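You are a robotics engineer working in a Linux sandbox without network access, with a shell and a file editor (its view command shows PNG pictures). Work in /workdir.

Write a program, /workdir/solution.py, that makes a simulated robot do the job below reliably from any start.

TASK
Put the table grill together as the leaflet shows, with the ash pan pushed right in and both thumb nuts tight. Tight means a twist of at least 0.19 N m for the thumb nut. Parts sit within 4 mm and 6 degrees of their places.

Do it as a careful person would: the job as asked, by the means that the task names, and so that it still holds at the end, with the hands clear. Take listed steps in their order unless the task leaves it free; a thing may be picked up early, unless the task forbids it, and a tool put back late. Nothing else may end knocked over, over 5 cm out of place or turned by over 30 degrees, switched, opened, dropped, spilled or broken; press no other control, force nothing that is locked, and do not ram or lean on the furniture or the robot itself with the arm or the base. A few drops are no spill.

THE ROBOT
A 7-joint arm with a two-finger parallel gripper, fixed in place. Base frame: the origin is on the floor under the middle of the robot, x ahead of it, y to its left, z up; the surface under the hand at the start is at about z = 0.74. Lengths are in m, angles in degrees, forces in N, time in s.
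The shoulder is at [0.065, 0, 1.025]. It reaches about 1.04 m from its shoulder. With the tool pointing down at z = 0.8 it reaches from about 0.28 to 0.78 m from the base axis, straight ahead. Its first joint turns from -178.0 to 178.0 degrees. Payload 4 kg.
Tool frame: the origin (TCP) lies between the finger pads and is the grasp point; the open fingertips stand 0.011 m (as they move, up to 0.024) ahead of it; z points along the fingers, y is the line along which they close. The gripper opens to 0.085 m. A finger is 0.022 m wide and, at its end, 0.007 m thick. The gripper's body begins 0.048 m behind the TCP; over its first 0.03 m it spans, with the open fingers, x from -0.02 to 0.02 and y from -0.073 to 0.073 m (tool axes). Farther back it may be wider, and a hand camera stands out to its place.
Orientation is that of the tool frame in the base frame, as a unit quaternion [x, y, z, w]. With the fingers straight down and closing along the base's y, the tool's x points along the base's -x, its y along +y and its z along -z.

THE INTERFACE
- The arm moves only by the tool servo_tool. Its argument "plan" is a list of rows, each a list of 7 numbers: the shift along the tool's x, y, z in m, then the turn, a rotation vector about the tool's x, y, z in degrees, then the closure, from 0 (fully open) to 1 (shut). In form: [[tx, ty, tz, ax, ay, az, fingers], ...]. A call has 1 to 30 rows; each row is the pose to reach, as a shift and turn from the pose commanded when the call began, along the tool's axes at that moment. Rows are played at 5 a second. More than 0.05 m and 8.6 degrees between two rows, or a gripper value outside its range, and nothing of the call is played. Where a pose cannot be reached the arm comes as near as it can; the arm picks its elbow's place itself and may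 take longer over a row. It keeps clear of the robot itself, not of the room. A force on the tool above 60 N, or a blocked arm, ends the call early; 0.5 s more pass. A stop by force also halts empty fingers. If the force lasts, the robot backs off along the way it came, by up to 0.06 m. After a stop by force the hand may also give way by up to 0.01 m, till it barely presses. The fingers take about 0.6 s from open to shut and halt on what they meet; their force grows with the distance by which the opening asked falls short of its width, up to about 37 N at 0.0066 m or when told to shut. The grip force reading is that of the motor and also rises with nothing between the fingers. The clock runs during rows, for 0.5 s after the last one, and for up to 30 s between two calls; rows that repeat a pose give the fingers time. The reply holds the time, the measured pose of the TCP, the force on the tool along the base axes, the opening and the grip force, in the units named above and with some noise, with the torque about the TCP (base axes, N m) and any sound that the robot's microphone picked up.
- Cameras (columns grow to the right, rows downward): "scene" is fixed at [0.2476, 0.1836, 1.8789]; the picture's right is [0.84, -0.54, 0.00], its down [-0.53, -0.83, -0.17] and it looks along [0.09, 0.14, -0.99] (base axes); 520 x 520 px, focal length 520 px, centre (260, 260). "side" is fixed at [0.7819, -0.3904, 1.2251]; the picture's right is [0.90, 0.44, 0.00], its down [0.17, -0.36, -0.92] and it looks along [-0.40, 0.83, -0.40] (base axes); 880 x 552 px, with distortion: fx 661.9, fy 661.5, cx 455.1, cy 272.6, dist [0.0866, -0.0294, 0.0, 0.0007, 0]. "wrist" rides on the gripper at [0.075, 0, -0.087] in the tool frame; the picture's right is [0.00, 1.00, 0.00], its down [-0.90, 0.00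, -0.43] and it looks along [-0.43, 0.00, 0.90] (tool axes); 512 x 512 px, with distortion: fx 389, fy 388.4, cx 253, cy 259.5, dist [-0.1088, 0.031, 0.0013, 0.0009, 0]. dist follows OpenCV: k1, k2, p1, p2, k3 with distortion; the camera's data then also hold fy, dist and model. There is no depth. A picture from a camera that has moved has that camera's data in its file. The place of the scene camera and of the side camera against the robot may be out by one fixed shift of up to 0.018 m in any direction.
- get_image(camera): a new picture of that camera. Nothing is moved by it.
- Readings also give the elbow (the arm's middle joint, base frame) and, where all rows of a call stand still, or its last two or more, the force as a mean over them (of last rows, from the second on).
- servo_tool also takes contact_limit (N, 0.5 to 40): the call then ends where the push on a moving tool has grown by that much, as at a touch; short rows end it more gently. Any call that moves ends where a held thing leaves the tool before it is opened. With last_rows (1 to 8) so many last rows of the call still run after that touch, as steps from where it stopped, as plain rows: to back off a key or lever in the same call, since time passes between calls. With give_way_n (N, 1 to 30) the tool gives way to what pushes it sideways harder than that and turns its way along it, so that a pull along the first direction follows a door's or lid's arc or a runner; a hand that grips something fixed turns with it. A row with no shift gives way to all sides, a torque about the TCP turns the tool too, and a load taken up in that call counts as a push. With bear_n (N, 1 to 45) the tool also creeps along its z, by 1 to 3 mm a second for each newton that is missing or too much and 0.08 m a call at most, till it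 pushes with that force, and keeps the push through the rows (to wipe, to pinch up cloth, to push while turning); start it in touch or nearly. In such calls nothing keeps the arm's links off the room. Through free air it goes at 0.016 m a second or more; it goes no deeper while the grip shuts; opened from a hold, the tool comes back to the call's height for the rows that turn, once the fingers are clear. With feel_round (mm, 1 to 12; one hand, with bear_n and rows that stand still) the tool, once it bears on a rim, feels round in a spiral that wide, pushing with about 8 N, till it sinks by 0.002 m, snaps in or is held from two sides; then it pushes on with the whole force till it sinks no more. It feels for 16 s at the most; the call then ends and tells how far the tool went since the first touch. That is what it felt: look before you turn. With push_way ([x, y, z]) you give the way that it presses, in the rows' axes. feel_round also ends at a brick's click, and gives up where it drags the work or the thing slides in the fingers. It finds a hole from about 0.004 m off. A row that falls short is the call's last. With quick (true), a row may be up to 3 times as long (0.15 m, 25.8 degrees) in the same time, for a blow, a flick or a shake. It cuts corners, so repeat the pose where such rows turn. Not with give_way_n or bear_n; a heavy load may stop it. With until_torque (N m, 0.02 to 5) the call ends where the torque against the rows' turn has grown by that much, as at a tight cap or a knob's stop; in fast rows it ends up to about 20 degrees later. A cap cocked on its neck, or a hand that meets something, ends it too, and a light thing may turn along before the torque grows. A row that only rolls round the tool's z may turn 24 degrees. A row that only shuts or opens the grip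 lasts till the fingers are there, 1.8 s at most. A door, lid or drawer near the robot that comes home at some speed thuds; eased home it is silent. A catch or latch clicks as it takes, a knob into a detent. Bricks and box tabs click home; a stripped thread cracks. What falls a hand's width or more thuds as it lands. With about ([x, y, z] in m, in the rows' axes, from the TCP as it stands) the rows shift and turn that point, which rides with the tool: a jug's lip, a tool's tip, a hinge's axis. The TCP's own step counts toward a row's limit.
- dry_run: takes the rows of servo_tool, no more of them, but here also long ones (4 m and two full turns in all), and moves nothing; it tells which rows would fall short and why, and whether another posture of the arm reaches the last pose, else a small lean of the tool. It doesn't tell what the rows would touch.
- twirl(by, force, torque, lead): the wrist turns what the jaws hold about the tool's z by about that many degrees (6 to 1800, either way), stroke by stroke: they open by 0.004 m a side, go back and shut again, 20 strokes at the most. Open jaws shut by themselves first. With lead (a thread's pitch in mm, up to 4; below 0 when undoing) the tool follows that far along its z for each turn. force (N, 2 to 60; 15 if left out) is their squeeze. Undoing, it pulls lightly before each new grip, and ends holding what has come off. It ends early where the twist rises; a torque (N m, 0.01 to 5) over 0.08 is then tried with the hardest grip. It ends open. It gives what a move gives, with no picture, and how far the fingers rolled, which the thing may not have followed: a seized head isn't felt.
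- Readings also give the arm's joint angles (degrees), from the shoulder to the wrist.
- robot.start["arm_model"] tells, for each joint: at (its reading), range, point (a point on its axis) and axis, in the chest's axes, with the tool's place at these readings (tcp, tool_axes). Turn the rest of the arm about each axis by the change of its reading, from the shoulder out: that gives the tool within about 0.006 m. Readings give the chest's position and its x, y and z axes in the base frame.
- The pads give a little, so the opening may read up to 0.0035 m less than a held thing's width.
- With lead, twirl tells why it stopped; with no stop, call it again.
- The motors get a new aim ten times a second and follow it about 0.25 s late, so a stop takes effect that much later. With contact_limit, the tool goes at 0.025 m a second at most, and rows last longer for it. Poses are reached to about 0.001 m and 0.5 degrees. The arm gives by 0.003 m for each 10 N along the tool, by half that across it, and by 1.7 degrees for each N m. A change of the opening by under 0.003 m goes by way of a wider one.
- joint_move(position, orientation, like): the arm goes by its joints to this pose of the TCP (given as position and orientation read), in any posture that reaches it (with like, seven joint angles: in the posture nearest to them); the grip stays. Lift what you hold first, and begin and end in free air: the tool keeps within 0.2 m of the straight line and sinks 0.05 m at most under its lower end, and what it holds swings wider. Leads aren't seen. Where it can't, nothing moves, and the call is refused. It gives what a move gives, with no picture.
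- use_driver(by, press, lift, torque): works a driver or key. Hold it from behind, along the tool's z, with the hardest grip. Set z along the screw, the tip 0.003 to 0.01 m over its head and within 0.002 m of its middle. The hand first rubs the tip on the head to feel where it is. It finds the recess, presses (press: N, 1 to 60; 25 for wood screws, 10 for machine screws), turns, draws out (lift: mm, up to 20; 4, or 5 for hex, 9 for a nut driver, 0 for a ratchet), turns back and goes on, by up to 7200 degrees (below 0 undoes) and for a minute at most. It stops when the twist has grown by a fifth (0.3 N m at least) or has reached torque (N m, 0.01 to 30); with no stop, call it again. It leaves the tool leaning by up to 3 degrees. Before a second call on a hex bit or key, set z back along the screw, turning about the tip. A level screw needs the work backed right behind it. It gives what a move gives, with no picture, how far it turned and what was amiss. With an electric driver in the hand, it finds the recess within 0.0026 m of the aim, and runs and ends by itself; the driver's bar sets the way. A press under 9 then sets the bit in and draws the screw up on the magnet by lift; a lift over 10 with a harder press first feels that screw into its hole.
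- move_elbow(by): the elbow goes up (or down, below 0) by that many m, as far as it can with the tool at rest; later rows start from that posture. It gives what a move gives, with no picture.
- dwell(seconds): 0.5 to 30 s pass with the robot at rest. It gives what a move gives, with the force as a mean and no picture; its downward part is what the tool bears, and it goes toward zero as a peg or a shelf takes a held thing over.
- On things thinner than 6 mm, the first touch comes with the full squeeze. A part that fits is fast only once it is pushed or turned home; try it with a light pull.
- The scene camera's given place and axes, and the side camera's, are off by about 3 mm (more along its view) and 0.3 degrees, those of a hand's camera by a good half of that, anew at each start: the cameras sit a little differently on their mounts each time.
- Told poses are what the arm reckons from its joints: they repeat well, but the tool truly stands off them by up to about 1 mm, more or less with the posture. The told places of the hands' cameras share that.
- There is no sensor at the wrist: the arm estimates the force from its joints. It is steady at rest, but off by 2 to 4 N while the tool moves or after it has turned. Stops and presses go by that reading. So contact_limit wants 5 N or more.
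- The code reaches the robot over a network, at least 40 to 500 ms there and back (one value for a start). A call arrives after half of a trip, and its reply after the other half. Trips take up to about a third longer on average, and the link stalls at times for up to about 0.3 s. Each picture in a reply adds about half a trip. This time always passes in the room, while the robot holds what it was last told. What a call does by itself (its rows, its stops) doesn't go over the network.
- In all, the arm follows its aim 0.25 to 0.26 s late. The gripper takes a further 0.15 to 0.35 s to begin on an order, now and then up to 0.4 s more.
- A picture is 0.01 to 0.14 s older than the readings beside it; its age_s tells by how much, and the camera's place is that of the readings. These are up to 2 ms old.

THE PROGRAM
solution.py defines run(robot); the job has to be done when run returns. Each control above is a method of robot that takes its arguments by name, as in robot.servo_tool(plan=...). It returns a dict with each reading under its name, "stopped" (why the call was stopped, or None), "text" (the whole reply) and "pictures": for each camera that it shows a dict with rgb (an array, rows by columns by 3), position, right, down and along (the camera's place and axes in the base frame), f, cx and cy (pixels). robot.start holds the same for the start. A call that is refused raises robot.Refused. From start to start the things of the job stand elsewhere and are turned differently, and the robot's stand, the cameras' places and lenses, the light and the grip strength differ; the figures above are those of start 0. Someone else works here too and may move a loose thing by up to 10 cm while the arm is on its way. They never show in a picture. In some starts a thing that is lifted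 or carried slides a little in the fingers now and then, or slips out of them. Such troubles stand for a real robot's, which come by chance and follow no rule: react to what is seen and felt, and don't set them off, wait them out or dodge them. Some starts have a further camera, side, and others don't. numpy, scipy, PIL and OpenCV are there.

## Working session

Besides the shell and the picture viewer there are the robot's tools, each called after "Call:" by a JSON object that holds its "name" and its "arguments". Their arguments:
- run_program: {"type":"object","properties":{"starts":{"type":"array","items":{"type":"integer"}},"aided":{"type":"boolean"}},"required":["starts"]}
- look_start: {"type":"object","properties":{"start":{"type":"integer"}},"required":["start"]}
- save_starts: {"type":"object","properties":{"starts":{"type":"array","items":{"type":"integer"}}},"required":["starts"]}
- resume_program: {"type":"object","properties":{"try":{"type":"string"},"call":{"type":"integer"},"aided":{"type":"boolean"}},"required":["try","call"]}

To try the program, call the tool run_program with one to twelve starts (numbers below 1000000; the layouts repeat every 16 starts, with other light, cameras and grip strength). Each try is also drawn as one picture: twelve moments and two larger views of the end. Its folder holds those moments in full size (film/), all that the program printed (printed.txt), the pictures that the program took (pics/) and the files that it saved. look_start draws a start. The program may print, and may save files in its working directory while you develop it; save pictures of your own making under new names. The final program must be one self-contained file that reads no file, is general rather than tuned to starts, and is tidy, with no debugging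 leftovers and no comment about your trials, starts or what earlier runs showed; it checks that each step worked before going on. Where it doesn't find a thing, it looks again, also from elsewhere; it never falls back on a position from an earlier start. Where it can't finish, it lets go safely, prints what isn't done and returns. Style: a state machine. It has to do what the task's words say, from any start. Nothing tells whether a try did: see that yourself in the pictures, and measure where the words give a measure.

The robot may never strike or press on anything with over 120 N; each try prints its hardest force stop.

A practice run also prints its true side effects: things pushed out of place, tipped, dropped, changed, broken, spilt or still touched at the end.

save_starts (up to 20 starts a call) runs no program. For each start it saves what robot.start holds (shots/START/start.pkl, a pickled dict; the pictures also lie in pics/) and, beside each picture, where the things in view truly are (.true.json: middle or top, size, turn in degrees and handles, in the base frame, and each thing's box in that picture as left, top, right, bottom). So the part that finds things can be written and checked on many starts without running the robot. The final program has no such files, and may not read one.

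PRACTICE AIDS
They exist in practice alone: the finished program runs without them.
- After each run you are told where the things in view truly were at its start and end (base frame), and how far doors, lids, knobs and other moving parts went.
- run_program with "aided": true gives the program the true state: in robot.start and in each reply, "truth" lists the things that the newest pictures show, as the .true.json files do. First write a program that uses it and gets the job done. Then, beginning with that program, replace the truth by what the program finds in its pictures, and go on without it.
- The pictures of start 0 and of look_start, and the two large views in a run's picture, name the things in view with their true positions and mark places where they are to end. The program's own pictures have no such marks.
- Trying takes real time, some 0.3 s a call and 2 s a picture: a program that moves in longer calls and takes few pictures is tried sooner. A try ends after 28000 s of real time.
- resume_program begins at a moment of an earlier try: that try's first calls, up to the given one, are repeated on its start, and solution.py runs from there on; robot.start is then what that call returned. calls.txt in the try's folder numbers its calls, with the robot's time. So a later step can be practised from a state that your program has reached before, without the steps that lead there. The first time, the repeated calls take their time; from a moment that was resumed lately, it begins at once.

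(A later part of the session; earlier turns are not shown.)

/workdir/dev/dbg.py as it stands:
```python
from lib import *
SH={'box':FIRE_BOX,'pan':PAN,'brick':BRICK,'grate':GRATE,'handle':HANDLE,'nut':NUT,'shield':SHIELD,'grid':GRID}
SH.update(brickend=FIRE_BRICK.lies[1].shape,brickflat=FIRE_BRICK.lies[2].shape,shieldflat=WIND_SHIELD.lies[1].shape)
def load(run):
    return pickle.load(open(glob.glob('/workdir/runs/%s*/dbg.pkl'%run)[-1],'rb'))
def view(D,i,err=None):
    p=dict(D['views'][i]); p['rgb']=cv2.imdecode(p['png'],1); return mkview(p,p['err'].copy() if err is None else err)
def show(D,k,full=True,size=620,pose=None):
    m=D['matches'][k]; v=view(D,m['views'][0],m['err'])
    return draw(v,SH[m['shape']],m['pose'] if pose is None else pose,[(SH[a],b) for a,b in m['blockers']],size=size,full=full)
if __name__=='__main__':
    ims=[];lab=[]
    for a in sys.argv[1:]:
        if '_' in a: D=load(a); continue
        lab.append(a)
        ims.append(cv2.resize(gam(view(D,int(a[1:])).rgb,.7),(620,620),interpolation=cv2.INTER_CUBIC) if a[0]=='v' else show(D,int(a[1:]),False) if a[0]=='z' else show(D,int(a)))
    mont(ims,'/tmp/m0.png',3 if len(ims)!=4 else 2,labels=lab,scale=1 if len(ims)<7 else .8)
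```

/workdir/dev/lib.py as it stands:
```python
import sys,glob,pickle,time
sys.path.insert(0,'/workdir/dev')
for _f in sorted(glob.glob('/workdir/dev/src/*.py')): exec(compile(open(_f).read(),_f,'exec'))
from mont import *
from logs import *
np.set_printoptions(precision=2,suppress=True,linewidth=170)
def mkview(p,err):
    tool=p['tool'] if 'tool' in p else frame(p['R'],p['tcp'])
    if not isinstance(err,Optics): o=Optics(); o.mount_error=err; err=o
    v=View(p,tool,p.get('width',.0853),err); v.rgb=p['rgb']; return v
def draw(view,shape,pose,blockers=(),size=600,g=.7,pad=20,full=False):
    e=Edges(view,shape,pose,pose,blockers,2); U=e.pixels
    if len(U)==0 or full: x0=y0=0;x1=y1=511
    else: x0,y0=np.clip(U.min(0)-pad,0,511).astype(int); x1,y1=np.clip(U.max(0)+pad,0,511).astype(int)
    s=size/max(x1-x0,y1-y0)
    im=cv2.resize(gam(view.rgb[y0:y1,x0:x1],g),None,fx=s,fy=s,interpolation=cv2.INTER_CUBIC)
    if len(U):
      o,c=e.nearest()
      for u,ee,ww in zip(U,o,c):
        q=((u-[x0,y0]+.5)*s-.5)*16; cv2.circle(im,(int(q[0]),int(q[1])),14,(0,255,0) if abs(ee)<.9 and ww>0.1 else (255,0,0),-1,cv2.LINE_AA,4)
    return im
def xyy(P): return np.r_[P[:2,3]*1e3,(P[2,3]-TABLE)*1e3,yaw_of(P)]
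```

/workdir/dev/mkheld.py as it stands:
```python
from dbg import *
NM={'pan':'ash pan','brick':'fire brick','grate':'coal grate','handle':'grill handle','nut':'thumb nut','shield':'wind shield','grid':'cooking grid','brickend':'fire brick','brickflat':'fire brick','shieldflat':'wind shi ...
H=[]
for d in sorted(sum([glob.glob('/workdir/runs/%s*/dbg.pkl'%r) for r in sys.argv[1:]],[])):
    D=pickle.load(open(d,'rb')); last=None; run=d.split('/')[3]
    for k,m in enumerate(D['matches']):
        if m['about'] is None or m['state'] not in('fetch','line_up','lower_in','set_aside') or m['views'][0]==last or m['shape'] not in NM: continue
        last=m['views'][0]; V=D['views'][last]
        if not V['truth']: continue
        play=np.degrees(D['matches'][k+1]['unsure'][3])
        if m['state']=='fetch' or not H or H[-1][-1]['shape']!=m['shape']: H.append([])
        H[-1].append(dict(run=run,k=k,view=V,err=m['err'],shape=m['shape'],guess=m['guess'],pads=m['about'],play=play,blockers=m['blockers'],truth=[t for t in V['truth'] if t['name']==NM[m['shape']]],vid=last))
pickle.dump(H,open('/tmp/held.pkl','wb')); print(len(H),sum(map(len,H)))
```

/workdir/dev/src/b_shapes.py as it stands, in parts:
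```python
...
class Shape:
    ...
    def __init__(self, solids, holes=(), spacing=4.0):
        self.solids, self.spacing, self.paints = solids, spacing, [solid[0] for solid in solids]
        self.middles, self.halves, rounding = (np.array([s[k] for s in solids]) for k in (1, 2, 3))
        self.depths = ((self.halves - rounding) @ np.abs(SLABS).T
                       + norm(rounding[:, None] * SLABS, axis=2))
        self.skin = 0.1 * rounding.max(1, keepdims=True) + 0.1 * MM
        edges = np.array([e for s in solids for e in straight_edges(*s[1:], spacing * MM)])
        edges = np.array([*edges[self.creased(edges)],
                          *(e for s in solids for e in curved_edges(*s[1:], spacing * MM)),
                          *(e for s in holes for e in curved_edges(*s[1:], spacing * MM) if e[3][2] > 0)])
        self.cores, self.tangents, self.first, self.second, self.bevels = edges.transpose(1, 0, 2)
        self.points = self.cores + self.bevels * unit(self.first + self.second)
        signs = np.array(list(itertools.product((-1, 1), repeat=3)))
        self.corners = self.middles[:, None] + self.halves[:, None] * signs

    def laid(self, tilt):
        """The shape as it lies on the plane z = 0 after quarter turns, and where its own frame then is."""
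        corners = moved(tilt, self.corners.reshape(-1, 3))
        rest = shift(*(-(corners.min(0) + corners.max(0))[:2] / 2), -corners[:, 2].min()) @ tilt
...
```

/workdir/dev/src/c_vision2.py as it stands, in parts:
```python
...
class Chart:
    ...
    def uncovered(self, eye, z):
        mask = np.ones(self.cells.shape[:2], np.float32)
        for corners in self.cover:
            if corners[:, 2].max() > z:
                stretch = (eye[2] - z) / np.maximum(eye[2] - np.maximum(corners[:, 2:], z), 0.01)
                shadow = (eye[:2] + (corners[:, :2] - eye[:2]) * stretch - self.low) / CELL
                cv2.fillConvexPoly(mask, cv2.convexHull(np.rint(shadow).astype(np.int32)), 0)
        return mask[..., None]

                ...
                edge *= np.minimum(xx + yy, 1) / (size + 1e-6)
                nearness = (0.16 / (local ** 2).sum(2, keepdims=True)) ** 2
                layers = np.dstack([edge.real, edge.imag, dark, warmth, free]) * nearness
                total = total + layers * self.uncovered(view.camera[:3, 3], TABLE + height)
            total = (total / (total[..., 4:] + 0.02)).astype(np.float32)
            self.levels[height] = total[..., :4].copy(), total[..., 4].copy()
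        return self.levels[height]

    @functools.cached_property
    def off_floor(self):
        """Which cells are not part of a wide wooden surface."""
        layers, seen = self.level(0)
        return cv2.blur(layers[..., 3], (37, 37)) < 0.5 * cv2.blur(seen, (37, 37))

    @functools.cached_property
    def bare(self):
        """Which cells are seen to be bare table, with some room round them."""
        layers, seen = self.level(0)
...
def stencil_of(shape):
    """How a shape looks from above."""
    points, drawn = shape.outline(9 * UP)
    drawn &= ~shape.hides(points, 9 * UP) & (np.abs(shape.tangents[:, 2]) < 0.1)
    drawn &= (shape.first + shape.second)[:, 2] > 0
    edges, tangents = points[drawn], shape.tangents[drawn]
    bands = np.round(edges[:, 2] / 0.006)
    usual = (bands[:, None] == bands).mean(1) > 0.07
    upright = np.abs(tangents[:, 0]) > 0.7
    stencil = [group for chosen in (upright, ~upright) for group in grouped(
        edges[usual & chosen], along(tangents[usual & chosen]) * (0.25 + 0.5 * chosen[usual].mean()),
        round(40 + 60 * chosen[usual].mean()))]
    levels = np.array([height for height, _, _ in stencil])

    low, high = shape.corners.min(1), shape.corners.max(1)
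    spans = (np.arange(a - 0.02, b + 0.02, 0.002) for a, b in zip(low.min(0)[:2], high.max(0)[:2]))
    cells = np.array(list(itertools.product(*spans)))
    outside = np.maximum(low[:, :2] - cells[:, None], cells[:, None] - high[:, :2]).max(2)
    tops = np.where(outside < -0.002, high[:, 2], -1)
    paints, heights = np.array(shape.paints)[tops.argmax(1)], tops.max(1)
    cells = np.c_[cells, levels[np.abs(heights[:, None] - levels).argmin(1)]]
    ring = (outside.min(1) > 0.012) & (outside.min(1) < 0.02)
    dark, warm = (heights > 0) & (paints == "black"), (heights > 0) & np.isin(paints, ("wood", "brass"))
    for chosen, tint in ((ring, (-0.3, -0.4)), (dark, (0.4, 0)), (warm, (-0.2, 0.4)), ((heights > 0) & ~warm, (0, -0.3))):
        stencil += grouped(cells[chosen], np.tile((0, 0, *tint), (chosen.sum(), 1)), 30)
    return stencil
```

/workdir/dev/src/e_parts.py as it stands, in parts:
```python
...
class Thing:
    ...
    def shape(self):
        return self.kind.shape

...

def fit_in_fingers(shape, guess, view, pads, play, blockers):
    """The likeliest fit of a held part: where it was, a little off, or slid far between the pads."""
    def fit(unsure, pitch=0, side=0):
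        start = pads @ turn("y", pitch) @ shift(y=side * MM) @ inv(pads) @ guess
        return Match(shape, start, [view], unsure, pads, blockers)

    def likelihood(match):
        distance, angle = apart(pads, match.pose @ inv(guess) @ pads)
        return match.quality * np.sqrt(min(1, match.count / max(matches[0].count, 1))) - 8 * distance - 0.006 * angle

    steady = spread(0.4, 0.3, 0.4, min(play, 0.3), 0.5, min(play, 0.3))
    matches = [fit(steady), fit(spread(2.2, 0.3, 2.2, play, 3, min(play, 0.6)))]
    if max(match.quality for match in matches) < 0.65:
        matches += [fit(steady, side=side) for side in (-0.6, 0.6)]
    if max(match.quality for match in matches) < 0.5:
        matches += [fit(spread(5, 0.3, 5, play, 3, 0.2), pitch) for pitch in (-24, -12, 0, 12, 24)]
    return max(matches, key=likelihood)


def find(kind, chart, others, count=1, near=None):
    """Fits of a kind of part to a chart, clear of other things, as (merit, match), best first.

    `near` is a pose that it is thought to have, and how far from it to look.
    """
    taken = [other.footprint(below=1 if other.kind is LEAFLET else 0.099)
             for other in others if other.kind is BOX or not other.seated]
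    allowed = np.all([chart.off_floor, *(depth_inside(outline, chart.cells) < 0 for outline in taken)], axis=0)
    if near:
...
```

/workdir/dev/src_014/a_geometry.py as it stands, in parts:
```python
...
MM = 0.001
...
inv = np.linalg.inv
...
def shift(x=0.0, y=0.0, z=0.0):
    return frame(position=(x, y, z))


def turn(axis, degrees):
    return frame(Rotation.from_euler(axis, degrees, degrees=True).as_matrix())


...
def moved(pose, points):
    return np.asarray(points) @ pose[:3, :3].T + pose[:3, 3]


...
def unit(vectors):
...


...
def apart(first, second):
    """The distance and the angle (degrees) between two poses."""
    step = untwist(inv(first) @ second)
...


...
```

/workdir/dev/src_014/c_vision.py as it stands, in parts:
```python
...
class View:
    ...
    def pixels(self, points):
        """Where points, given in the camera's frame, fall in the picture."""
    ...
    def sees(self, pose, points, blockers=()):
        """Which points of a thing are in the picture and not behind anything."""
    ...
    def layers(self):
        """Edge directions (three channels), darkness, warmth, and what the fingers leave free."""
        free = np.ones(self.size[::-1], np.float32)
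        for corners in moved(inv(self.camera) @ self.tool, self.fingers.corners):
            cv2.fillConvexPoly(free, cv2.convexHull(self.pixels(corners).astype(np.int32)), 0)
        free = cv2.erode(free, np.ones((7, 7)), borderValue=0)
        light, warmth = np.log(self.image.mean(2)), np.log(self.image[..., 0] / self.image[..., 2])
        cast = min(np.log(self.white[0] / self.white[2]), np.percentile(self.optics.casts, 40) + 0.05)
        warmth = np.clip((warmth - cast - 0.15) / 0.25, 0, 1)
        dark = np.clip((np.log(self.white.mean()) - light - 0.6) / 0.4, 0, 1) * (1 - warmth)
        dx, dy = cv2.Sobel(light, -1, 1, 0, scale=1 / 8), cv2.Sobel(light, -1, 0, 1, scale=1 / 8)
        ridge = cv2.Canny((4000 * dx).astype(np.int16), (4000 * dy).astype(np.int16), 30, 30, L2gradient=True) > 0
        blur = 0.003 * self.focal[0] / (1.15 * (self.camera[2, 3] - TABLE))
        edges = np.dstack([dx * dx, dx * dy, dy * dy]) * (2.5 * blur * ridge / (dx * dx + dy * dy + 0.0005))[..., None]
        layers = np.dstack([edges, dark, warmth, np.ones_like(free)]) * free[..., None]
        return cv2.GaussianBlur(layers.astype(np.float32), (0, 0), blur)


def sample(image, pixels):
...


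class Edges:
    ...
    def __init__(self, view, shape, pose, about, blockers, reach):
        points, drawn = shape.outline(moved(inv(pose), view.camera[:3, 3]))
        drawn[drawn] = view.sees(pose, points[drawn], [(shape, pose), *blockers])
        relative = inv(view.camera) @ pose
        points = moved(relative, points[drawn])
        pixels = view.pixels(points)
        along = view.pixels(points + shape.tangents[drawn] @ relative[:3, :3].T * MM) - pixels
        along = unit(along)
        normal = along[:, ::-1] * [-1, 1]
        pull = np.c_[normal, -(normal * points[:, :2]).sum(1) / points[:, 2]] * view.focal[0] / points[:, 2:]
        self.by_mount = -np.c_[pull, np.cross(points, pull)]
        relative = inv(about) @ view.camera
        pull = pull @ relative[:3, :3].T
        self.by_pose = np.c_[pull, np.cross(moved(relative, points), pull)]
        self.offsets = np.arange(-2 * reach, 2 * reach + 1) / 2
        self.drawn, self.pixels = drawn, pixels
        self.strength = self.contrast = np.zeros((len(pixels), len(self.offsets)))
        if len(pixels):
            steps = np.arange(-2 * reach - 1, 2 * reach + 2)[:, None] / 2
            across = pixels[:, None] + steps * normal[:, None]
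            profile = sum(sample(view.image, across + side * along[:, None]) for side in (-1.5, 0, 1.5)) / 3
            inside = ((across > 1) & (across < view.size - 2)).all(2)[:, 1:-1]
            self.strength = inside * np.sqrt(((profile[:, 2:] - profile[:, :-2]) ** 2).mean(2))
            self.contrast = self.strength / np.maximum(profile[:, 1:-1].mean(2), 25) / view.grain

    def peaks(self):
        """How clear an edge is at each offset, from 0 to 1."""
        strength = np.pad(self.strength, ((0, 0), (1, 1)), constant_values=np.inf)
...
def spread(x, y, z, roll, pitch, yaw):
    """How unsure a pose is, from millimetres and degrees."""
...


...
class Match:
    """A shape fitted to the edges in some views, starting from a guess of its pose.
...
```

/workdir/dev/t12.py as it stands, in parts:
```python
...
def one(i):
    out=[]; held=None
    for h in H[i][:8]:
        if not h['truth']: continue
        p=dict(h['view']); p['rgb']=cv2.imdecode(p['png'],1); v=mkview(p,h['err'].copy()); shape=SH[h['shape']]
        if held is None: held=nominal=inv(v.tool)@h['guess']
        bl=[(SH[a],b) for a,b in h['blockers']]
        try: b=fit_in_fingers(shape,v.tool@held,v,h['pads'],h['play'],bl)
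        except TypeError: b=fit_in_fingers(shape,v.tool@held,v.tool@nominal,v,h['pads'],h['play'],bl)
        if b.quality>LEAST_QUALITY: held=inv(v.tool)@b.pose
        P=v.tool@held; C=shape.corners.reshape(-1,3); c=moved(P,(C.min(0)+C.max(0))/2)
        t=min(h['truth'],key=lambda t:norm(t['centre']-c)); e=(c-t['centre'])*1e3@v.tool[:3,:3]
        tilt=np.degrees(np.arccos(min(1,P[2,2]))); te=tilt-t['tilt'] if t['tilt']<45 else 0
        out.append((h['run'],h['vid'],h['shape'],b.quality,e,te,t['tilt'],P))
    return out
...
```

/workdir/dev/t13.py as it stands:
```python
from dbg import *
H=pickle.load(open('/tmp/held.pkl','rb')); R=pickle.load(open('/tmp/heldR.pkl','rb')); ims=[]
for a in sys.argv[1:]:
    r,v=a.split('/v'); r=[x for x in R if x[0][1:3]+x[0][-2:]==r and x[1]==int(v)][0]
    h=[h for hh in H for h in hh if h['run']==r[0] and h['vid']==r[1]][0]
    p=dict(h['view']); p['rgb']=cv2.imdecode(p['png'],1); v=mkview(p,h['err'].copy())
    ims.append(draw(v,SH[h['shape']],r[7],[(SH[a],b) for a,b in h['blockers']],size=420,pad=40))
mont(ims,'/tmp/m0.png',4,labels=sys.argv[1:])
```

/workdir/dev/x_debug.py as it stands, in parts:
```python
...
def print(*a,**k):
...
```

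View /tmp/m0.png

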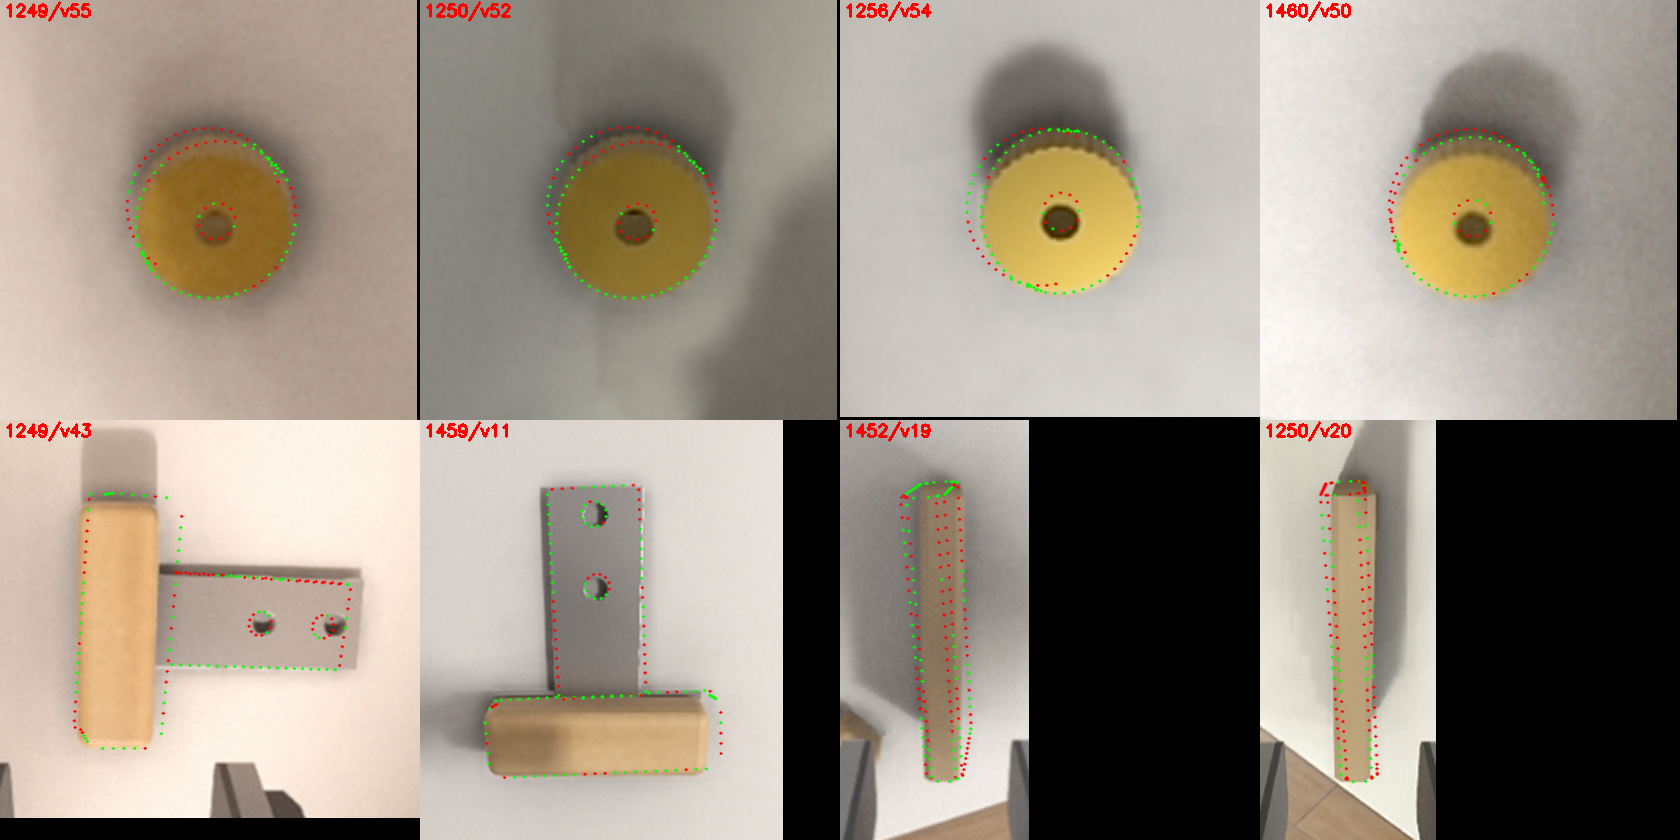

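```bash
cd /workdir/dev; sed -i "s/if m\['about'\] is None or m\['state'\]/if m['about'] is None or m['unsure'][2]<1e-4 or m['state']/" mkheld.py; python3 mkheld.py 012 014 017; timeout 550 python3 t12.py | cut -c1-700
```

```text
224 563
pan        n 37 q0.69 fail0 med [-0.48 -0.03 -0.41] rms [0.77 0.77 0.7 ] tilt 0.41 
brick      n126 q0.64 fail0 med [-0.36 -0.12  0.18] rms [1.24 0.72 0.87] tilt 1.67 1453/v21(q0.44 [0 0 0] 4/0) 1453/v22(q0.49 [ 1 0 -2] -3/3) 1453/v23(q0.50 [ 1 0 -3] -3/3) 1453/v24(q0.50 [ 3 0 -3] -2/2) 1460/v19(q0.59 [ 7 -1 0] 7/1) 1460/v20(q0.51 [ 8 -1 -2] -8/8) 1460/v21(q0.49 [2 0 1] -6/6) 1753/v17(q0.64 [7 1 2] 7/0) 1753/v18(q0.58 [8 1 2] -7/8) 1758/v22(q0.41 [ 1 0 -3] -1/1)
grate      n 49 q0.61 fail0 med [ 0.25 -0.18 -0.51] rms [0.74 0.65 0.94] tilt 0.52 1453/v28(q0.45 [ 1 -1 -3] 2/0) 1453/v29(q0.42 [ 2 0 -8] -2/2)
handle     n102 q0.77 fail0 med [ 0.05  0.15 -0.18] rms [0.71 0.62 0.5 ] tilt 0.79 1448/v40(q0.69 [-1 0 -1] -4/5)
nut        n 86 q0.78 fail0 med [ 0.06  0.04 -0.59] rms [0.95 0.64 1.42] tilt 0.60 1451/v50(q0.51 [ 4 0 -5] 0/0) 1750/v57(q0.63 [1 0 4] 0/180) 1750/v58(q0.78 [0 0 5] 0/179) 1751/v50(q0.54 [2 0 5] 0/180) 1751/v54(q0.48 [ 2 -2 4] 0/90) 1751/v55(q0.45 [ 1 -2 4] 0/89) 1762/v49(q0.61 [0 1 5] 0/179)
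shield     n104 q0.69 fail0 med [ 0.42  0.27 -0.18] rms [1.65 0.99 1.67] tilt 1.07 1250/v57(q0.88 [1 0 3] 3/0) 1250/v58(q0.82 [1 0 2] -3/3) 1250/v59(q0.82 [1 0 3] -2/2) 1258/v60(q0.73 [-3 -2 -6] -3/4) 1258/v61(q0.63 [-2 -2 -5] 4/0) 1258/v62(q0.67 [-4 -2 -3] -2/3) 1258/v63(q0.70 [-5 -1 -3] -1/2) 1452/v56(q0.63 [-1 -1 -3] -0/1) 1452/v57(q0.46 [-1 1 -3] 0/0) 1454/v55(q0.72 [2 0 2] 2/0) 1750/v32(q0.80 [2 0 2] 3/0) 1750/v33(q0.76 [2 0 3] -3/3) 1751/v29(q0.67 [ 3 -2 0] 2/0) 1758/v42(q0.81 [-3 1 0] 1/0) 1758/v43(q0.73 [-5 1 0] 1/0) 1758/v44(q0.72 [-6 1 1] -0/1) 1758/v45(q0.72 [-8 1 2] -1/2) 1758/v46(q0.37 [0 2 4] -1/1) 1758/v49(q0.68 [ 0 1 -3] -1/2) 1758/v50(q0.66 [ 0 1 -3] -1/1) 1758/v51(q0.69 [ 0
grid       n 44 q0.53 fail0 med [-0.08 -0.07 -0.71] rms [0.55 0.64 0.54] tilt 0.44 
brickend   n  5 q0.72 fail1 med [-0.26 -0.42 -0.23] rms [2.32 0.31 2.27] tilt 0.00 1748/v17(q0.16 [ 30  0 -12] 0/90)
brickflat  n  5 q0.55 fail1 med [-0.22 -0.8  -0.2 ] rms [2.29 0.82 2.25] tilt 0.00 1748/v16(q0.28 [ 26 -2 -18] 0/90)
shieldflat n  5 q0.71 fail0 med [ 0.   -0.74 -0.38] rms [0.38 0.1  0.61] tilt 0.00 
38
```

```bash
cd /workdir/dev; cp -r src src_017; python3 - <<'E'
def sub(f,a,b):
    s=open(f).read(); assert s.count(a)==1,(f,a,s.count(a)); open(f,'w').write(s.replace(a,b))
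B='src/b_shapes.py'; C='src/c_vision.py'
sub(B,'''        self.corners = self.middles[:, None] + self.halves[:, None] * signs
''','''        self.corners = self.middles[:, None] + self.halves[:, None] * signs
        self.warm = np.isin(self.paints, ("wood", "brass"))
        on_solid = (np.abs(self.points[:, None] - self.middles) < self.halves + 0.2 * MM).all(2)
        self.warm_points = ~(on_solid & ~self.warm).any(1)
''')
sub(C,'''            self.contrast = self.strength / np.maximum(profile[:, 1:-1].mean(2), 25) / view.grain
''','''            self.contrast = self.strength / np.maximum(profile[:, 1:-1].mean(2), 25) / view.grain
            warm = cv2.dilate(view.warmth(profile), np.ones((1, 9)))[:, 1:-1] > 0.1
            self.contrast *= warm | ~shape.warm_points[drawn, None]
''')
sub(C,'''    @functools.cached_property
    def layers(self):''','''    def warmth(self, colours):
        """How much colours look like wood or brass, from 0 to 1."""
        cast = min(np.log(self.white[0] / self.white[2]), np.percentile(self.optics.casts, 40) + 0.05)
        return np.clip((np.log(colours[..., 0] / colours[..., 2]) - cast - 0.15) / 0.25, 0, 1)

    @functools.cached_property
    def layers(self):''')
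sub(C,'''        light, warmth = np.log(self.image.mean(2)), np.log(self.image[..., 0] / self.image[..., 2])
        cast = min(np.log(self.white[0] / self.white[2]), np.percentile(self.optics.casts, 40) + 0.05)
        warmth = np.clip((warmth - cast - 0.15) / 0.25, 0, 1)
''','''        light, warmth = np.log(self.image.mean(2)), self.warmth(self.image)
''')
sub('src/c_vision2.py','''(heights > 0) & np.isin(paints, ("wood", "brass"))''','''(heights > 0) & shape.warm[tops.argmax(1)]''')
E
cat > t14.py <<'E'
from dbg import *
H=pickle.load(open('/tmp/held.pkl','rb'))
W={}
for hh in H:
  for h in hh[:3]:
    if h['shape'] not in('brick','nut','handle','pan'): continue
    p=dict(h['view']); p['rgb']=cv2.imdecode(p['png'],1); v=mkview(p,h['err'].copy()); s=SH[h['shape']]
    k=np.flatnonzero(s.warm)[0]; pts=s.middles[k]+s.halves[k]*np.c_[np.random.uniform(-.6,.6,(40,2)),np.ones(40)]
    ok=v.sees(h['guess'],pts)
    if ok.sum()<5: continue
    c=sample(v.image,v.pixels(moved(inv(v.camera)@h['guess'],pts[ok]))[None])[0]
    W.setdefault(h['shape'],[]).append((np.median(np.log(c[:,0]/c[:,2]))-np.log(v.white[0]/v.white[2]),np.median(c.mean(1)),h['run'][1:3]+h['run'][-2:]+'/v%d'%h['vid']))
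for k,w in W.items(): print(k,len(w),np.percentile([x[0] for x in w],[0,2,5,25,50,100]),[(round(a,2),round(b),c) for a,b,c in sorted(w)[:6]])
E
python3 t14.py 2>&1 | sed 's/np.float32//g'
```

```text
pan 37 [0.21 0.28 0.33 0.4  0.44 0.55] [((0.21), 170, '1457/v17'), ((0.31), 138, '1256/v17'), ((0.33), 127, '1256/v18'), ((0.35), 168, '1448/v12'), ((0.36), 64, '1463/v14'), ((0.38), 78, '1462/v12')]
brick 124 [0.22 0.3  0.31 0.34 0.36 0.43] [((0.22), 125, '1249/v29'), ((0.29), 105, '1249/v28'), ((0.29), 67, '1463/v23'), ((0.3), 65, '1462/v16'), ((0.3), 72, '1250/v29'), ((0.31), 68, '1762/v16')]
handle 100 [0.23 0.27 0.32 0.43 0.47 0.62] [((0.23), 173, '1457/v47'), ((0.25), 134, '1457/v49'), ((0.27), 129, '1457/v48'), ((0.28), 181, '1459/v48'), ((0.31), 180, '1459/v47'), ((0.32), 158, '1249/v44')]
nut 82 [-0.1  -0.08 -0.03  0.91  0.96  1.14] [((-0.1), 280, '1462/v45'), ((-0.09), 277, '1258/v52'), ((-0.08), 264, '1751/v34'), ((-0.03), 265, '1258/v48'), ((-0.03), 270, '1463/v47'), ((0.01), 252, '1256/v55')]
```

```bash
cd /workdir/dev; python3 - <<'E'
def sub(f,a,b):
    s=open(f).read(); assert s.count(a)==1,(f,a,s.count(a)); open(f,'w').write(s.replace(a,b))
B='src/b_shapes.py'; C='src/c_vision.py'
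sub(B,'''        self.warm = np.isin(self.paints, ("wood", "brass"))
''','')
sub(B,'''        self.warm_points = ~(on_solid & ~self.warm).any(1)
''','''        self.wooden = ~(on_solid & (np.array(self.paints) != "wood")).any(1)
''')
sub(C,'''            warm = cv2.dilate(view.warmth(profile), np.ones((1, 9)))[:, 1:-1] > 0.1
            self.contrast *= warm | ~shape.warm_points[drawn, None]
''','''            by_wood = cv2.dilate(view.tint(profile), np.ones((1, 9)))[:, 1:-1] > 0.12
            self.contrast *= by_wood | ~shape.wooden[drawn, None]
''')
sub(C,'''    def warmth(self, colours):
        """How much colours look like wood or brass, from 0 to 1."""
''','''    def tint(self, colours):
        """How much warmer than the light colours are; wood and brass have 0.3 or more."""
''')
sub(C,'''np.clip((np.log(colours[..., 0] / colours[..., 2]) - cast - 0.15) / 0.25, 0, 1)''','''np.log((colours[..., 0] + 1e-3) / (colours[..., 2] + 1e-3)) - float(cast)''')
sub(C,'''self.warmth(self.image)''','''np.clip((self.tint(self.image) - 0.15) / 0.25, 0, 1)''')
sub('src/c_vision2.py','''(heights > 0) & shape.warm[tops.argmax(1)]''','''(heights > 0) & np.isin(paints, ("wood", "brass"))''')
E
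timeout 550 python3 t12.py brick handle pan | cut -c1-700; python3 t13.py 1453/v21 1453/v22 1460/v19 1753/v17 1250/v57 1258/v60 1750/v32 1758/v42
```

```text
pan        n 37 q0.69 fail0 med [-0.48 -0.03 -0.41] rms [0.77 0.77 0.7 ] tilt 0.41 
brick      n126 q0.65 fail0 med [-0.37 -0.12  0.2 ] rms [0.83 0.72 0.71] tilt 0.90 1453/v21(q0.44 [0 0 0] 4/0) 1453/v22(q0.51 [ 1 0 -2] -3/3) 1453/v23(q0.49 [ 1 0 -2] -3/3)
handle     n102 q0.77 fail0 med [ 0.05  0.15 -0.18] rms [0.79 0.63 0.53] tilt 0.86 1448/v40(q0.69 [-1 0 -1] -4/5) 1459/v44(q0.50 [-4 -1 2] -4/16)
11Traceback (most recent call last):
  File "/workdir/dev/t13.py", line 4, in <module>
    r,v=a.split('/v'); r=[x for x in R if x[0][1:3]+x[0][-2:]==r and x[1]==int(v)][0]
                         ~~~~~~~~~~~~~~~~~~~~~~~~~~~~~~~~~~~~~~~~~~~~~~~~~~~~~~~~~^^^
IndexError: list index out of range
```

```bash
cd /workdir/dev; timeout 550 python3 t12.py brick shield grate nut > /dev/null; python3 t13.py 1453/v21 1453/v22 1453/v28 1451/v50 1250/v57 1258/v60 1750/v32 1758/v42; for a in "012_start50 57" "012_start58 60" "017_start50 32" "014_start53 21" "014_start51 50"; do set -- $a; grep -A9 "view $2 " ../runs/$1/trace.txt | grep -E "view $2|match.*v \[$2\]" | grep -v box| sed 's/  */ /g' | cut -c1-140; done
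```

```text
1329.2 view 57 TRUE wind shield [0.717, 0.073, 0.824] 126.0 0 [0.776, 0.872] mine [717.1 72.8 824.4]
1329.2 match 177 shield v [57] q0.83 n100 d [-0.3 -0.11 0.03 -0.01 0.23 -0.02] at [717.1 72.8 776.79 126.12]
1329.2 match 178 shield v [57] q0.88 n103 d [ 0.56 -0.1 1.88 -0. 2.55 -0.03] at [714.85 75.93 773.99 126.14]
 945.6 view 60 TRUE wind shield [0.489, 0.332, 0.9] 15.0 4 [0.845, 0.955] mine [486.3 331.4 905.8]
 945.6 match 229 shield v [60] q0.61 n72 d [-0.26 -0.32 -0. -0.01 0.1 -0.03] at [485.65 331.49 858.23 15.55]
 945.6 match 230 shield v [60] q0.45 n150 d [-2. -0.38 -0.77 -0.02 2.07 -0.04] at [486.37 331.74 858.03 15.56]
 945.6 match 231 shield v [60] q0.73 n79 d [-0.22 -0.55 0.02 -0.02 0.08 0.02] at [485.41 332.3 858.22 15.5 ]
 945.6 match 232 shield v [60] q0.63 n203 d [-0.28 0.6 0.04 -0.04 0.02 -0.13] at [485.99 329.91 858.24 15.65]
 295.6 view 32 TRUE wind shield [0.362, 0.461, 0.865] 33.0 0 [0.817, 0.913] mine [362.2 461.3 864.5]
 295.6 match 91 shield v [32] q0.77 n122 d [-0.09 0.3 0.06 -0. -0.09 0.01] at [362.35 461.21 816.98 32.9 ]
 295.6 match 92 shield v [32] q0.81 n121 d [ 1.05 0.25 0.36 0.01 2.58 -0.03] at [366.19 463.76 815.67 32.94]
 183.9 view 21 TRUE fire brick [0.453, 0.619, 0.8] 10.0 0 [0.777, 0.823] mine [454.4 619.6 800. ]
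 183.9 match 65 brick v [21] q0.29 n141 d [-0.1 -0.47 -0.12 -0.02 -0.06 -0.08] at [457.13 619.91 777.25 9.83]
 183.9 match 66 brick v [21] q0.44 n143 d [-0.11 0.06 -0.21 4.2 -0.29 -1.03] at [454.65 619.28 777.09 10.78]
 183.9 match 67 brick v [21] q0.32 n141 d [-0.1 0.08 -0.12 -0.02 -0.09 -0.08] at [457.09 619.88 777.24 9.84]
 183.9 match 68 brick v [21] q0.31 n134 d [-0.09 0.61 -0.11 0. -0.04 0.1 ] at [458.75 620.21 777.47 9.65]
 183.9 match 69 brick v [21] q0.37 n153 d [ 0.66 -0.19 -4.6 4.76 -0.67 -0.1 ] at [456. 602.74 785.19 9.83]
 183.9 match 70 brick v [21] q0.41 n169 d [-0.64 -0.01 -7.35 4.67 -0.96 -0.1 ] at [454.84 609.45 785.19 9.82]
 183.9 match 71 brick v [21] q0.35 n165 d [ 4.18 -0.33 -1.72 -6.68 0.76 0.03] at [460.94 625.52 779.82 9.67]
 183.9 match 72 brick v [21] q0.34 n177 d [ 5.29 -0.15 3.85 -3.22 0.3 -0.06] at [457.64 634.6 774.71 9.8 ]
 183.9 match 73 brick v [21] q0.36 n177 d [ 1.59 -0.14 3.9 -3.24 1.47 -0.09] at [456.15 639.82 777.72 9.8 ]
 628.0 view 50 TRUE thumb nut [0.324, 0.452, 0.881] -151.0 0 [0.873, 0.889] mine [323.4 452.8 884.7]
 628.0 match 158 nut v [50] q0.23 n95 d [ 0.04 -0.03 0.01 0. 0.02 0. ] at [323.33 452.78 876.64 134.1 ]
 628.0 match 159 nut v [50] q0.44 n95 d [ 2.05 0.24 -0.91 -0.06 -0.21 -0.02] at [322.18 454.39 877.55 134.12]
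 628.0 match 160 nut v [50] q0.26 n88 d [ 0.05 -0.04 0.02 0.01 -0.02 0. ] at [322.9 452.36 876.63 134.1 ]
 628.0 match 161 nut v [50] q0.36 n91 d [ 0.55 0.25 0.4 0. 0.03 -0. ] at [323.6 453.77 876.25 134.1 ]
 628.0 match 162 nut v [50] q0.34 n91 d [ 2.97 0.07 -2.19 0.04 -0.01 0. ] at [325.46 450.72 880.35 134.1 ]
 628.0 match 163 nut v [50] q0.35 n105 d [-2.61 0.28 7.09 -0.06 0.79 -0. ] at [327.4 449.07 869.97 134.08]
 628.0 match 164 nut v [50] q0.51 n95 d [ 2.83 0.26 -2.12 0. 0.58 -0. ] at [321.5 455.09 878.76 134.1 ]
 628.0 match 165 nut v [50] q0.41 n99 d [ 3.12 0.11 -4.37 -0.03 -1.31 -0. ] at [319.4 457.05 881.16 134.11]
 628.0 match 166 nut v [50] q0.27 n110 d [-5.07 -0.08 1.97 0.05 -0.56 -0. ] at [322.77 453.29 875.65 134.1 ]
```

View /tmp/m0.png

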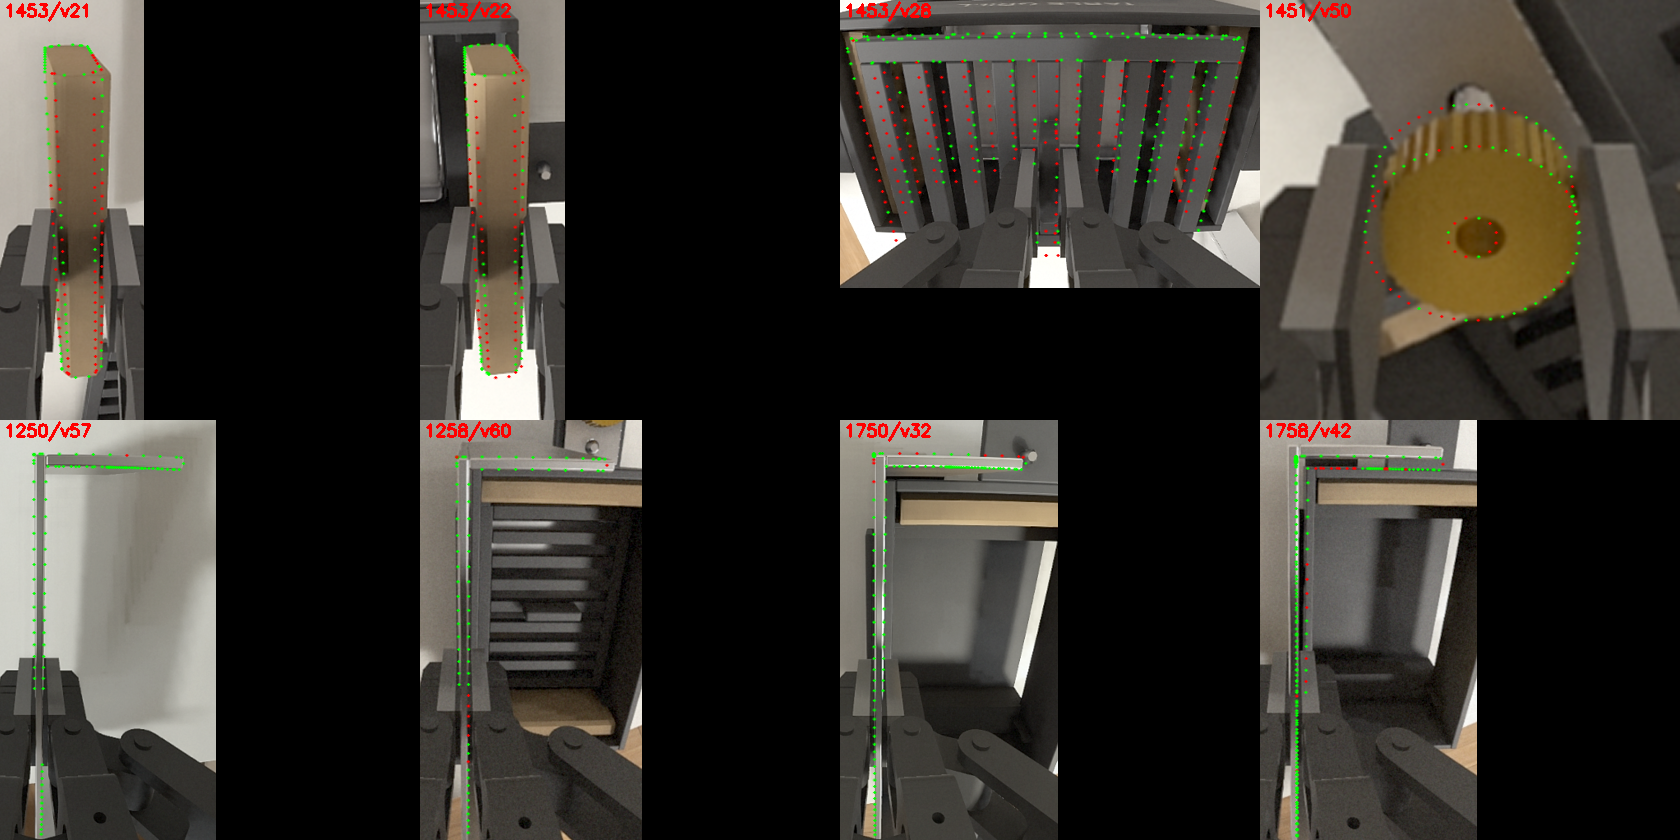

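```bash
cd /workdir/dev; python3 - <<'E'
s=open('src/e_parts.py').read(); a=s.index('def fit_in_fingers'); b=s.index('def find(')
s=s[:a]+'''def fit_in_fingers(shape, guess, view, pads, play, blockers):
    """The likeliest fit of a held part: where it was, a little off, or slid far between the pads."""
    def fit(unsure, pitch=0, side=0, sunk=0):
        sinking = unit(pads[2, :3] * [-1, 0, -1]) * sunk * MM
        start = pads @ shift(*sinking) @ turn("y", pitch) @ shift(y=side * MM) @ inv(pads) @ guess
        return Match(shape, start, [view], unsure, pads, blockers)

    def likelihood(match):
        distance, angle = apart(pads, match.pose @ inv(guess) @ pads)
        change = 8 * distance + 0.006 * angle
        return match.quality * np.sqrt(min(1, match.count / max(matches[0].count, 1))) - change - min(3 * change, 0.07)

    steady = spread(0.4, 0.3, 0.4, min(play, 0.3), 0.5, min(play, 0.3))
    matches = [fit(steady), fit(spread(2.2, 0.3, 2.2, play, 3, min(play, 0.6)))]
    if max(match.quality for match in matches) < 0.65:
        matches += [fit(steady, side=side) for side in (-0.6, 0.6) if play > 0.3]
        matches += [fit(steady * [1.5, 1, 2.5, 1, 3, 1], sunk=sunk) for sunk in (2.5, 5, 7.5, 10)]
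    if max(match.quality for match in matches) < 0.5:
        matches += [fit(spread(5, 0.3, 5, play, 3, 0.2), pitch) for pitch in (-24, -12, 0, 12, 24)]
    return max(matches, key=likelihood)


'''+s[b:]
open('src/e_parts.py','w').write(s)
s=open('t12.py').read()
s=s.replace("        try: b=fit","        pad=inv(v.tool)@h['pads']; held=shift(y=-(held@inv(nominal)@pad)[1,3])@held\n        try: b=fit")
open('t12.py','w').write(s)
E
timeout 550 python3 t12.py | cut -c1-600
```

```text
pan        n 37 q0.67 fail0 med [-0.48  0.01 -0.41] rms [0.67 0.8  0.65] tilt 0.67 1249/v18(q0.61 [-1 1 -2] -3/3)
brick      n126 q0.65 fail0 med [-0.37 -0.11  0.28] rms [0.87 0.72 0.75] tilt 0.85 1249/v28(q0.58 [0 0 3] 1/0) 1453/v21(q0.44 [0 0 0] 4/0)
grate      n 49 q0.62 fail0 med [ 0.08 -0.13 -0.49] rms [0.69 0.6  0.34] tilt 0.31 
handle     n102 q0.77 fail0 med [ 0.05  0.12 -0.19] rms [0.73 0.62 0.46] tilt 0.77 1249/v46(q0.58 [-1 0 0] -3/3) 1448/v40(q0.67 [-1 0 -1] -4/5) 1459/v44(q0.67 [-2 -1 1] -2/16)
nut        n 86 q0.79 fail0 med [ 0.05  0.04 -0.49] rms [0.81 0.65 1.29] tilt 0.57 1750/v57(q0.74 [0 0 4] 0/180) 1750/v58(q0.79 [0 0 4] 0/179) 1751/v50(q0.54 [2 0 5] 0/180) 1751/v54(q0.48 [ 2 -2 4] 0/90) 1751/v55(q0.43 [ 1 -2 4] 0/89) 1762/v49(q0.61 [0 1 5] 0/179)
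shield     n104 q0.68 fail0 med [ 0.61 -0.22  0.15] rms [1.76 0.69 2.77] tilt 1.42 1250/v59(q0.89 [1 0 8] -2/2) 1258/v60(q0.61 [-3 0 -6] -4/4) 1258/v61(q0.39 [-2 -1 -3] 0/0) 1258/v62(q0.62 [ 0 0 -3] 1/3) 1258/v63(q0.57 [ 0 0 -4] 1/2) 1258/v64(q0.59 [ 3 1 -3] 2/1) 1258/v65(q0.52 [ 3 0 -2] 4/0) 1258/v66(q0.57 [ 4 0 -2] 4/0) 1451/v56(q0.74 [-3 0 -4] 0/0) 1451/v57(q0.69 [-3 -1 -4] 0/0) 1451/v58(q0.67 [-3 -1 -4] 1/2) 1451/v59(q0.69 [-6 0 -5] 2/1) 1452/v61(q0.78 [-1 1 3] 0/0) 1748/v46(q0.69 [1 0 6] 0/16) 1750/v31(q0.65 [2 0 2] 3/0) 1750/v32(q0.62 [2 0 0] 3/0) 1750/v33(q0.80 [2 0 1] -3/3) 1751/v27(q0
grid       n 44 q0.52 fail0 med [-0.1  -0.16 -0.86] rms [0.57 0.53 0.62] tilt 0.45 
brickend   n  5 q0.72 fail1 med [-0.26 -0.42 -0.23] rms [2.33 0.31 2.28] tilt 0.00 1748/v17(q0.14 [ 30  0 -12] 0/90)
brickflat  n  5 q0.55 fail1 med [-0.21 -0.85 -0.2 ] rms [2.28 0.79 2.25] tilt 0.00 1748/v16(q0.24 [ 26 -2 -18] 0/90)
shieldflat n  5 q0.50 fail0 med [-0.01 -0.04  0.19] rms [0.49 0.31 0.33] tilt 0.00 
55
```

```bash
cd /workdir/dev; cat > t15.py <<'E'
from dbg import *
H=pickle.load(open('/tmp/held.pkl','rb')); R=pickle.load(open('/tmp/heldR.pkl','rb')); RR={(r[0],r[1]):r for r in R}; out=[]
for hh in H:
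    if hh[0]['shape']!='shield': continue
    N=inv(hh[0]['view']['tool'])@hh[0]['guess']; lean=round(np.degrees(np.arcsin(N[0,2])))
    out.append((lean,'x%3.0f '%(moved(inv(N),[0,0,.024])[0]*1e3)+hh[0]['run'][1:3]+hh[0]['run'][-2:]+' '+' '.join('q%.2f(%d,%d,t%d)'%(r[3],*r[4][[0,2]].round(),r[6]) for h in hh if (r:=RR.get((h['run'],h['vid']))))))
for l,s in sorted(out): print(l,s)
E
python3 t15.py
```

```text
-65 x-105 1748 q0.55(0,0,t1)
-12 x 25 1452 q0.64(1,-1,t16) q0.63(1,-1,t4) q0.80(1,-1,t0) q0.74(1,0,t1) q0.56(0,0,t0)
-12 x 25 1460 q0.60(1,0,t8) q0.72(0,0,t1) q0.55(1,0,t0)
-12 x 25 1462 q0.67(0,0,t0) q0.66(0,0,t0) q0.72(0,0,t0)
-12 x 25 1463 q0.68(1,-1,t16) q0.65(0,0,t0) q0.60(1,0,t0)
-12 x 25 1762 q0.74(0,0,t0)
-12 x-25 1249 q0.73(0,0,t0) q0.82(0,-2,t3) q0.83(0,-1,t0) q0.86(1,0,t0)
0 x 25 1250 q0.83(0,0,t0) q0.62(0,0,t3) q0.89(2,8,t2)
0 x 25 1258 q0.73(-1,-1,t0) q0.61(-3,-6,t4) q0.39(-1,-3,t0) q0.62(1,-3,t3) q0.57(1,-3,t2) q0.59(4,-3,t1) q0.52(4,-2,t0) q0.57(4,-2,t0)
0 x 25 1448 q0.65(1,0,t16) q0.84(0,1,t0) q0.90(-1,0,t0)
0 x 25 1451 q0.65(0,-2,t16) q0.74(-2,-4,t0) q0.69(-2,-3,t0) q0.67(-3,-3,t2) q0.69(-5,-5,t1)
0 x 25 1748 q0.69(2,6,t16)
0 x 25 1750 q0.70(0,0,t0)
0 x 25 1750 q0.70(0,2,t0) q0.65(2,2,t0) q0.62(3,0,t0) q0.80(3,1,t3) q0.74(1,0,t1)
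0 x 25 1751 q0.61(2,1,t16)
0 x 25 1751 q0.68(2,9,t16) q0.75(2,9,t0) q0.69(2,9,t0) q0.78(3,9,t2) q0.59(3,10,t0)
0 x 25 1758 q0.56(1,-1,t0) q0.58(2,-1,t0) q0.67(2,-1,t0) q0.52(2,-1,t0) q0.66(2,0,t0)
0 x 25 1758 q0.59(0,1,t0) q0.78(2,7,t0) q0.71(3,7,t0) q0.55(3,6,t0) q0.66(3,7,t0) q0.62(3,7,t0) q0.64(3,8,t0) q0.40(1,7,t0)
0 x 25 1758 q0.66(1,1,t0) q0.71(0,3,t2) q0.56(0,2,t1) q0.60(2,3,t1) q0.69(2,4,t1) q0.55(2,3,t1) q0.61(2,5,t1) q0.64(4,16,t0)
0 x 25 1758 q0.67(0,-1,t0)
0 x 25 1758 q0.74(-1,0,t0) q0.59(2,1,t0) q0.61(1,10,t1) q0.72(1,15,t0) q0.72(3,16,t0) q0.71(4,18,t1) q0.71(6,20,t2) q0.57(6,18,t1)
0 x-25 1452 q0.43(1,0,t0) q0.71(1,2,t3) q0.78(0,3,t0)
0 x-25 1453 q0.75(-1,-1,t0) q0.85(0,1,t0) q0.72(0,1,t0)
0 x-25 1454 q0.68(0,0,t0) q0.69(1,1,t0) q0.84(1,1,t1)
0 x-30 1459 q0.80(-2,0,t22)
12 x 25 1256 q0.85(-1,0,t0) q0.80(-1,0,t0) q0.85(-1,0,t0)
12 x 25 1762 q0.86(1,0,t0) q0.69(0,-1,t0) q0.73(0,-1,t0)
36 x 30 1258 q0.47(1,-1,t0) q0.54(0,0,t0)
36 x 30 1758 q0.52(1,-2,t0) q0.56(1,-2,t1)
45 x105 1762 q0.67(-2,2,t0)
65 x104 1758 q0.71(-1,0,t0)
```

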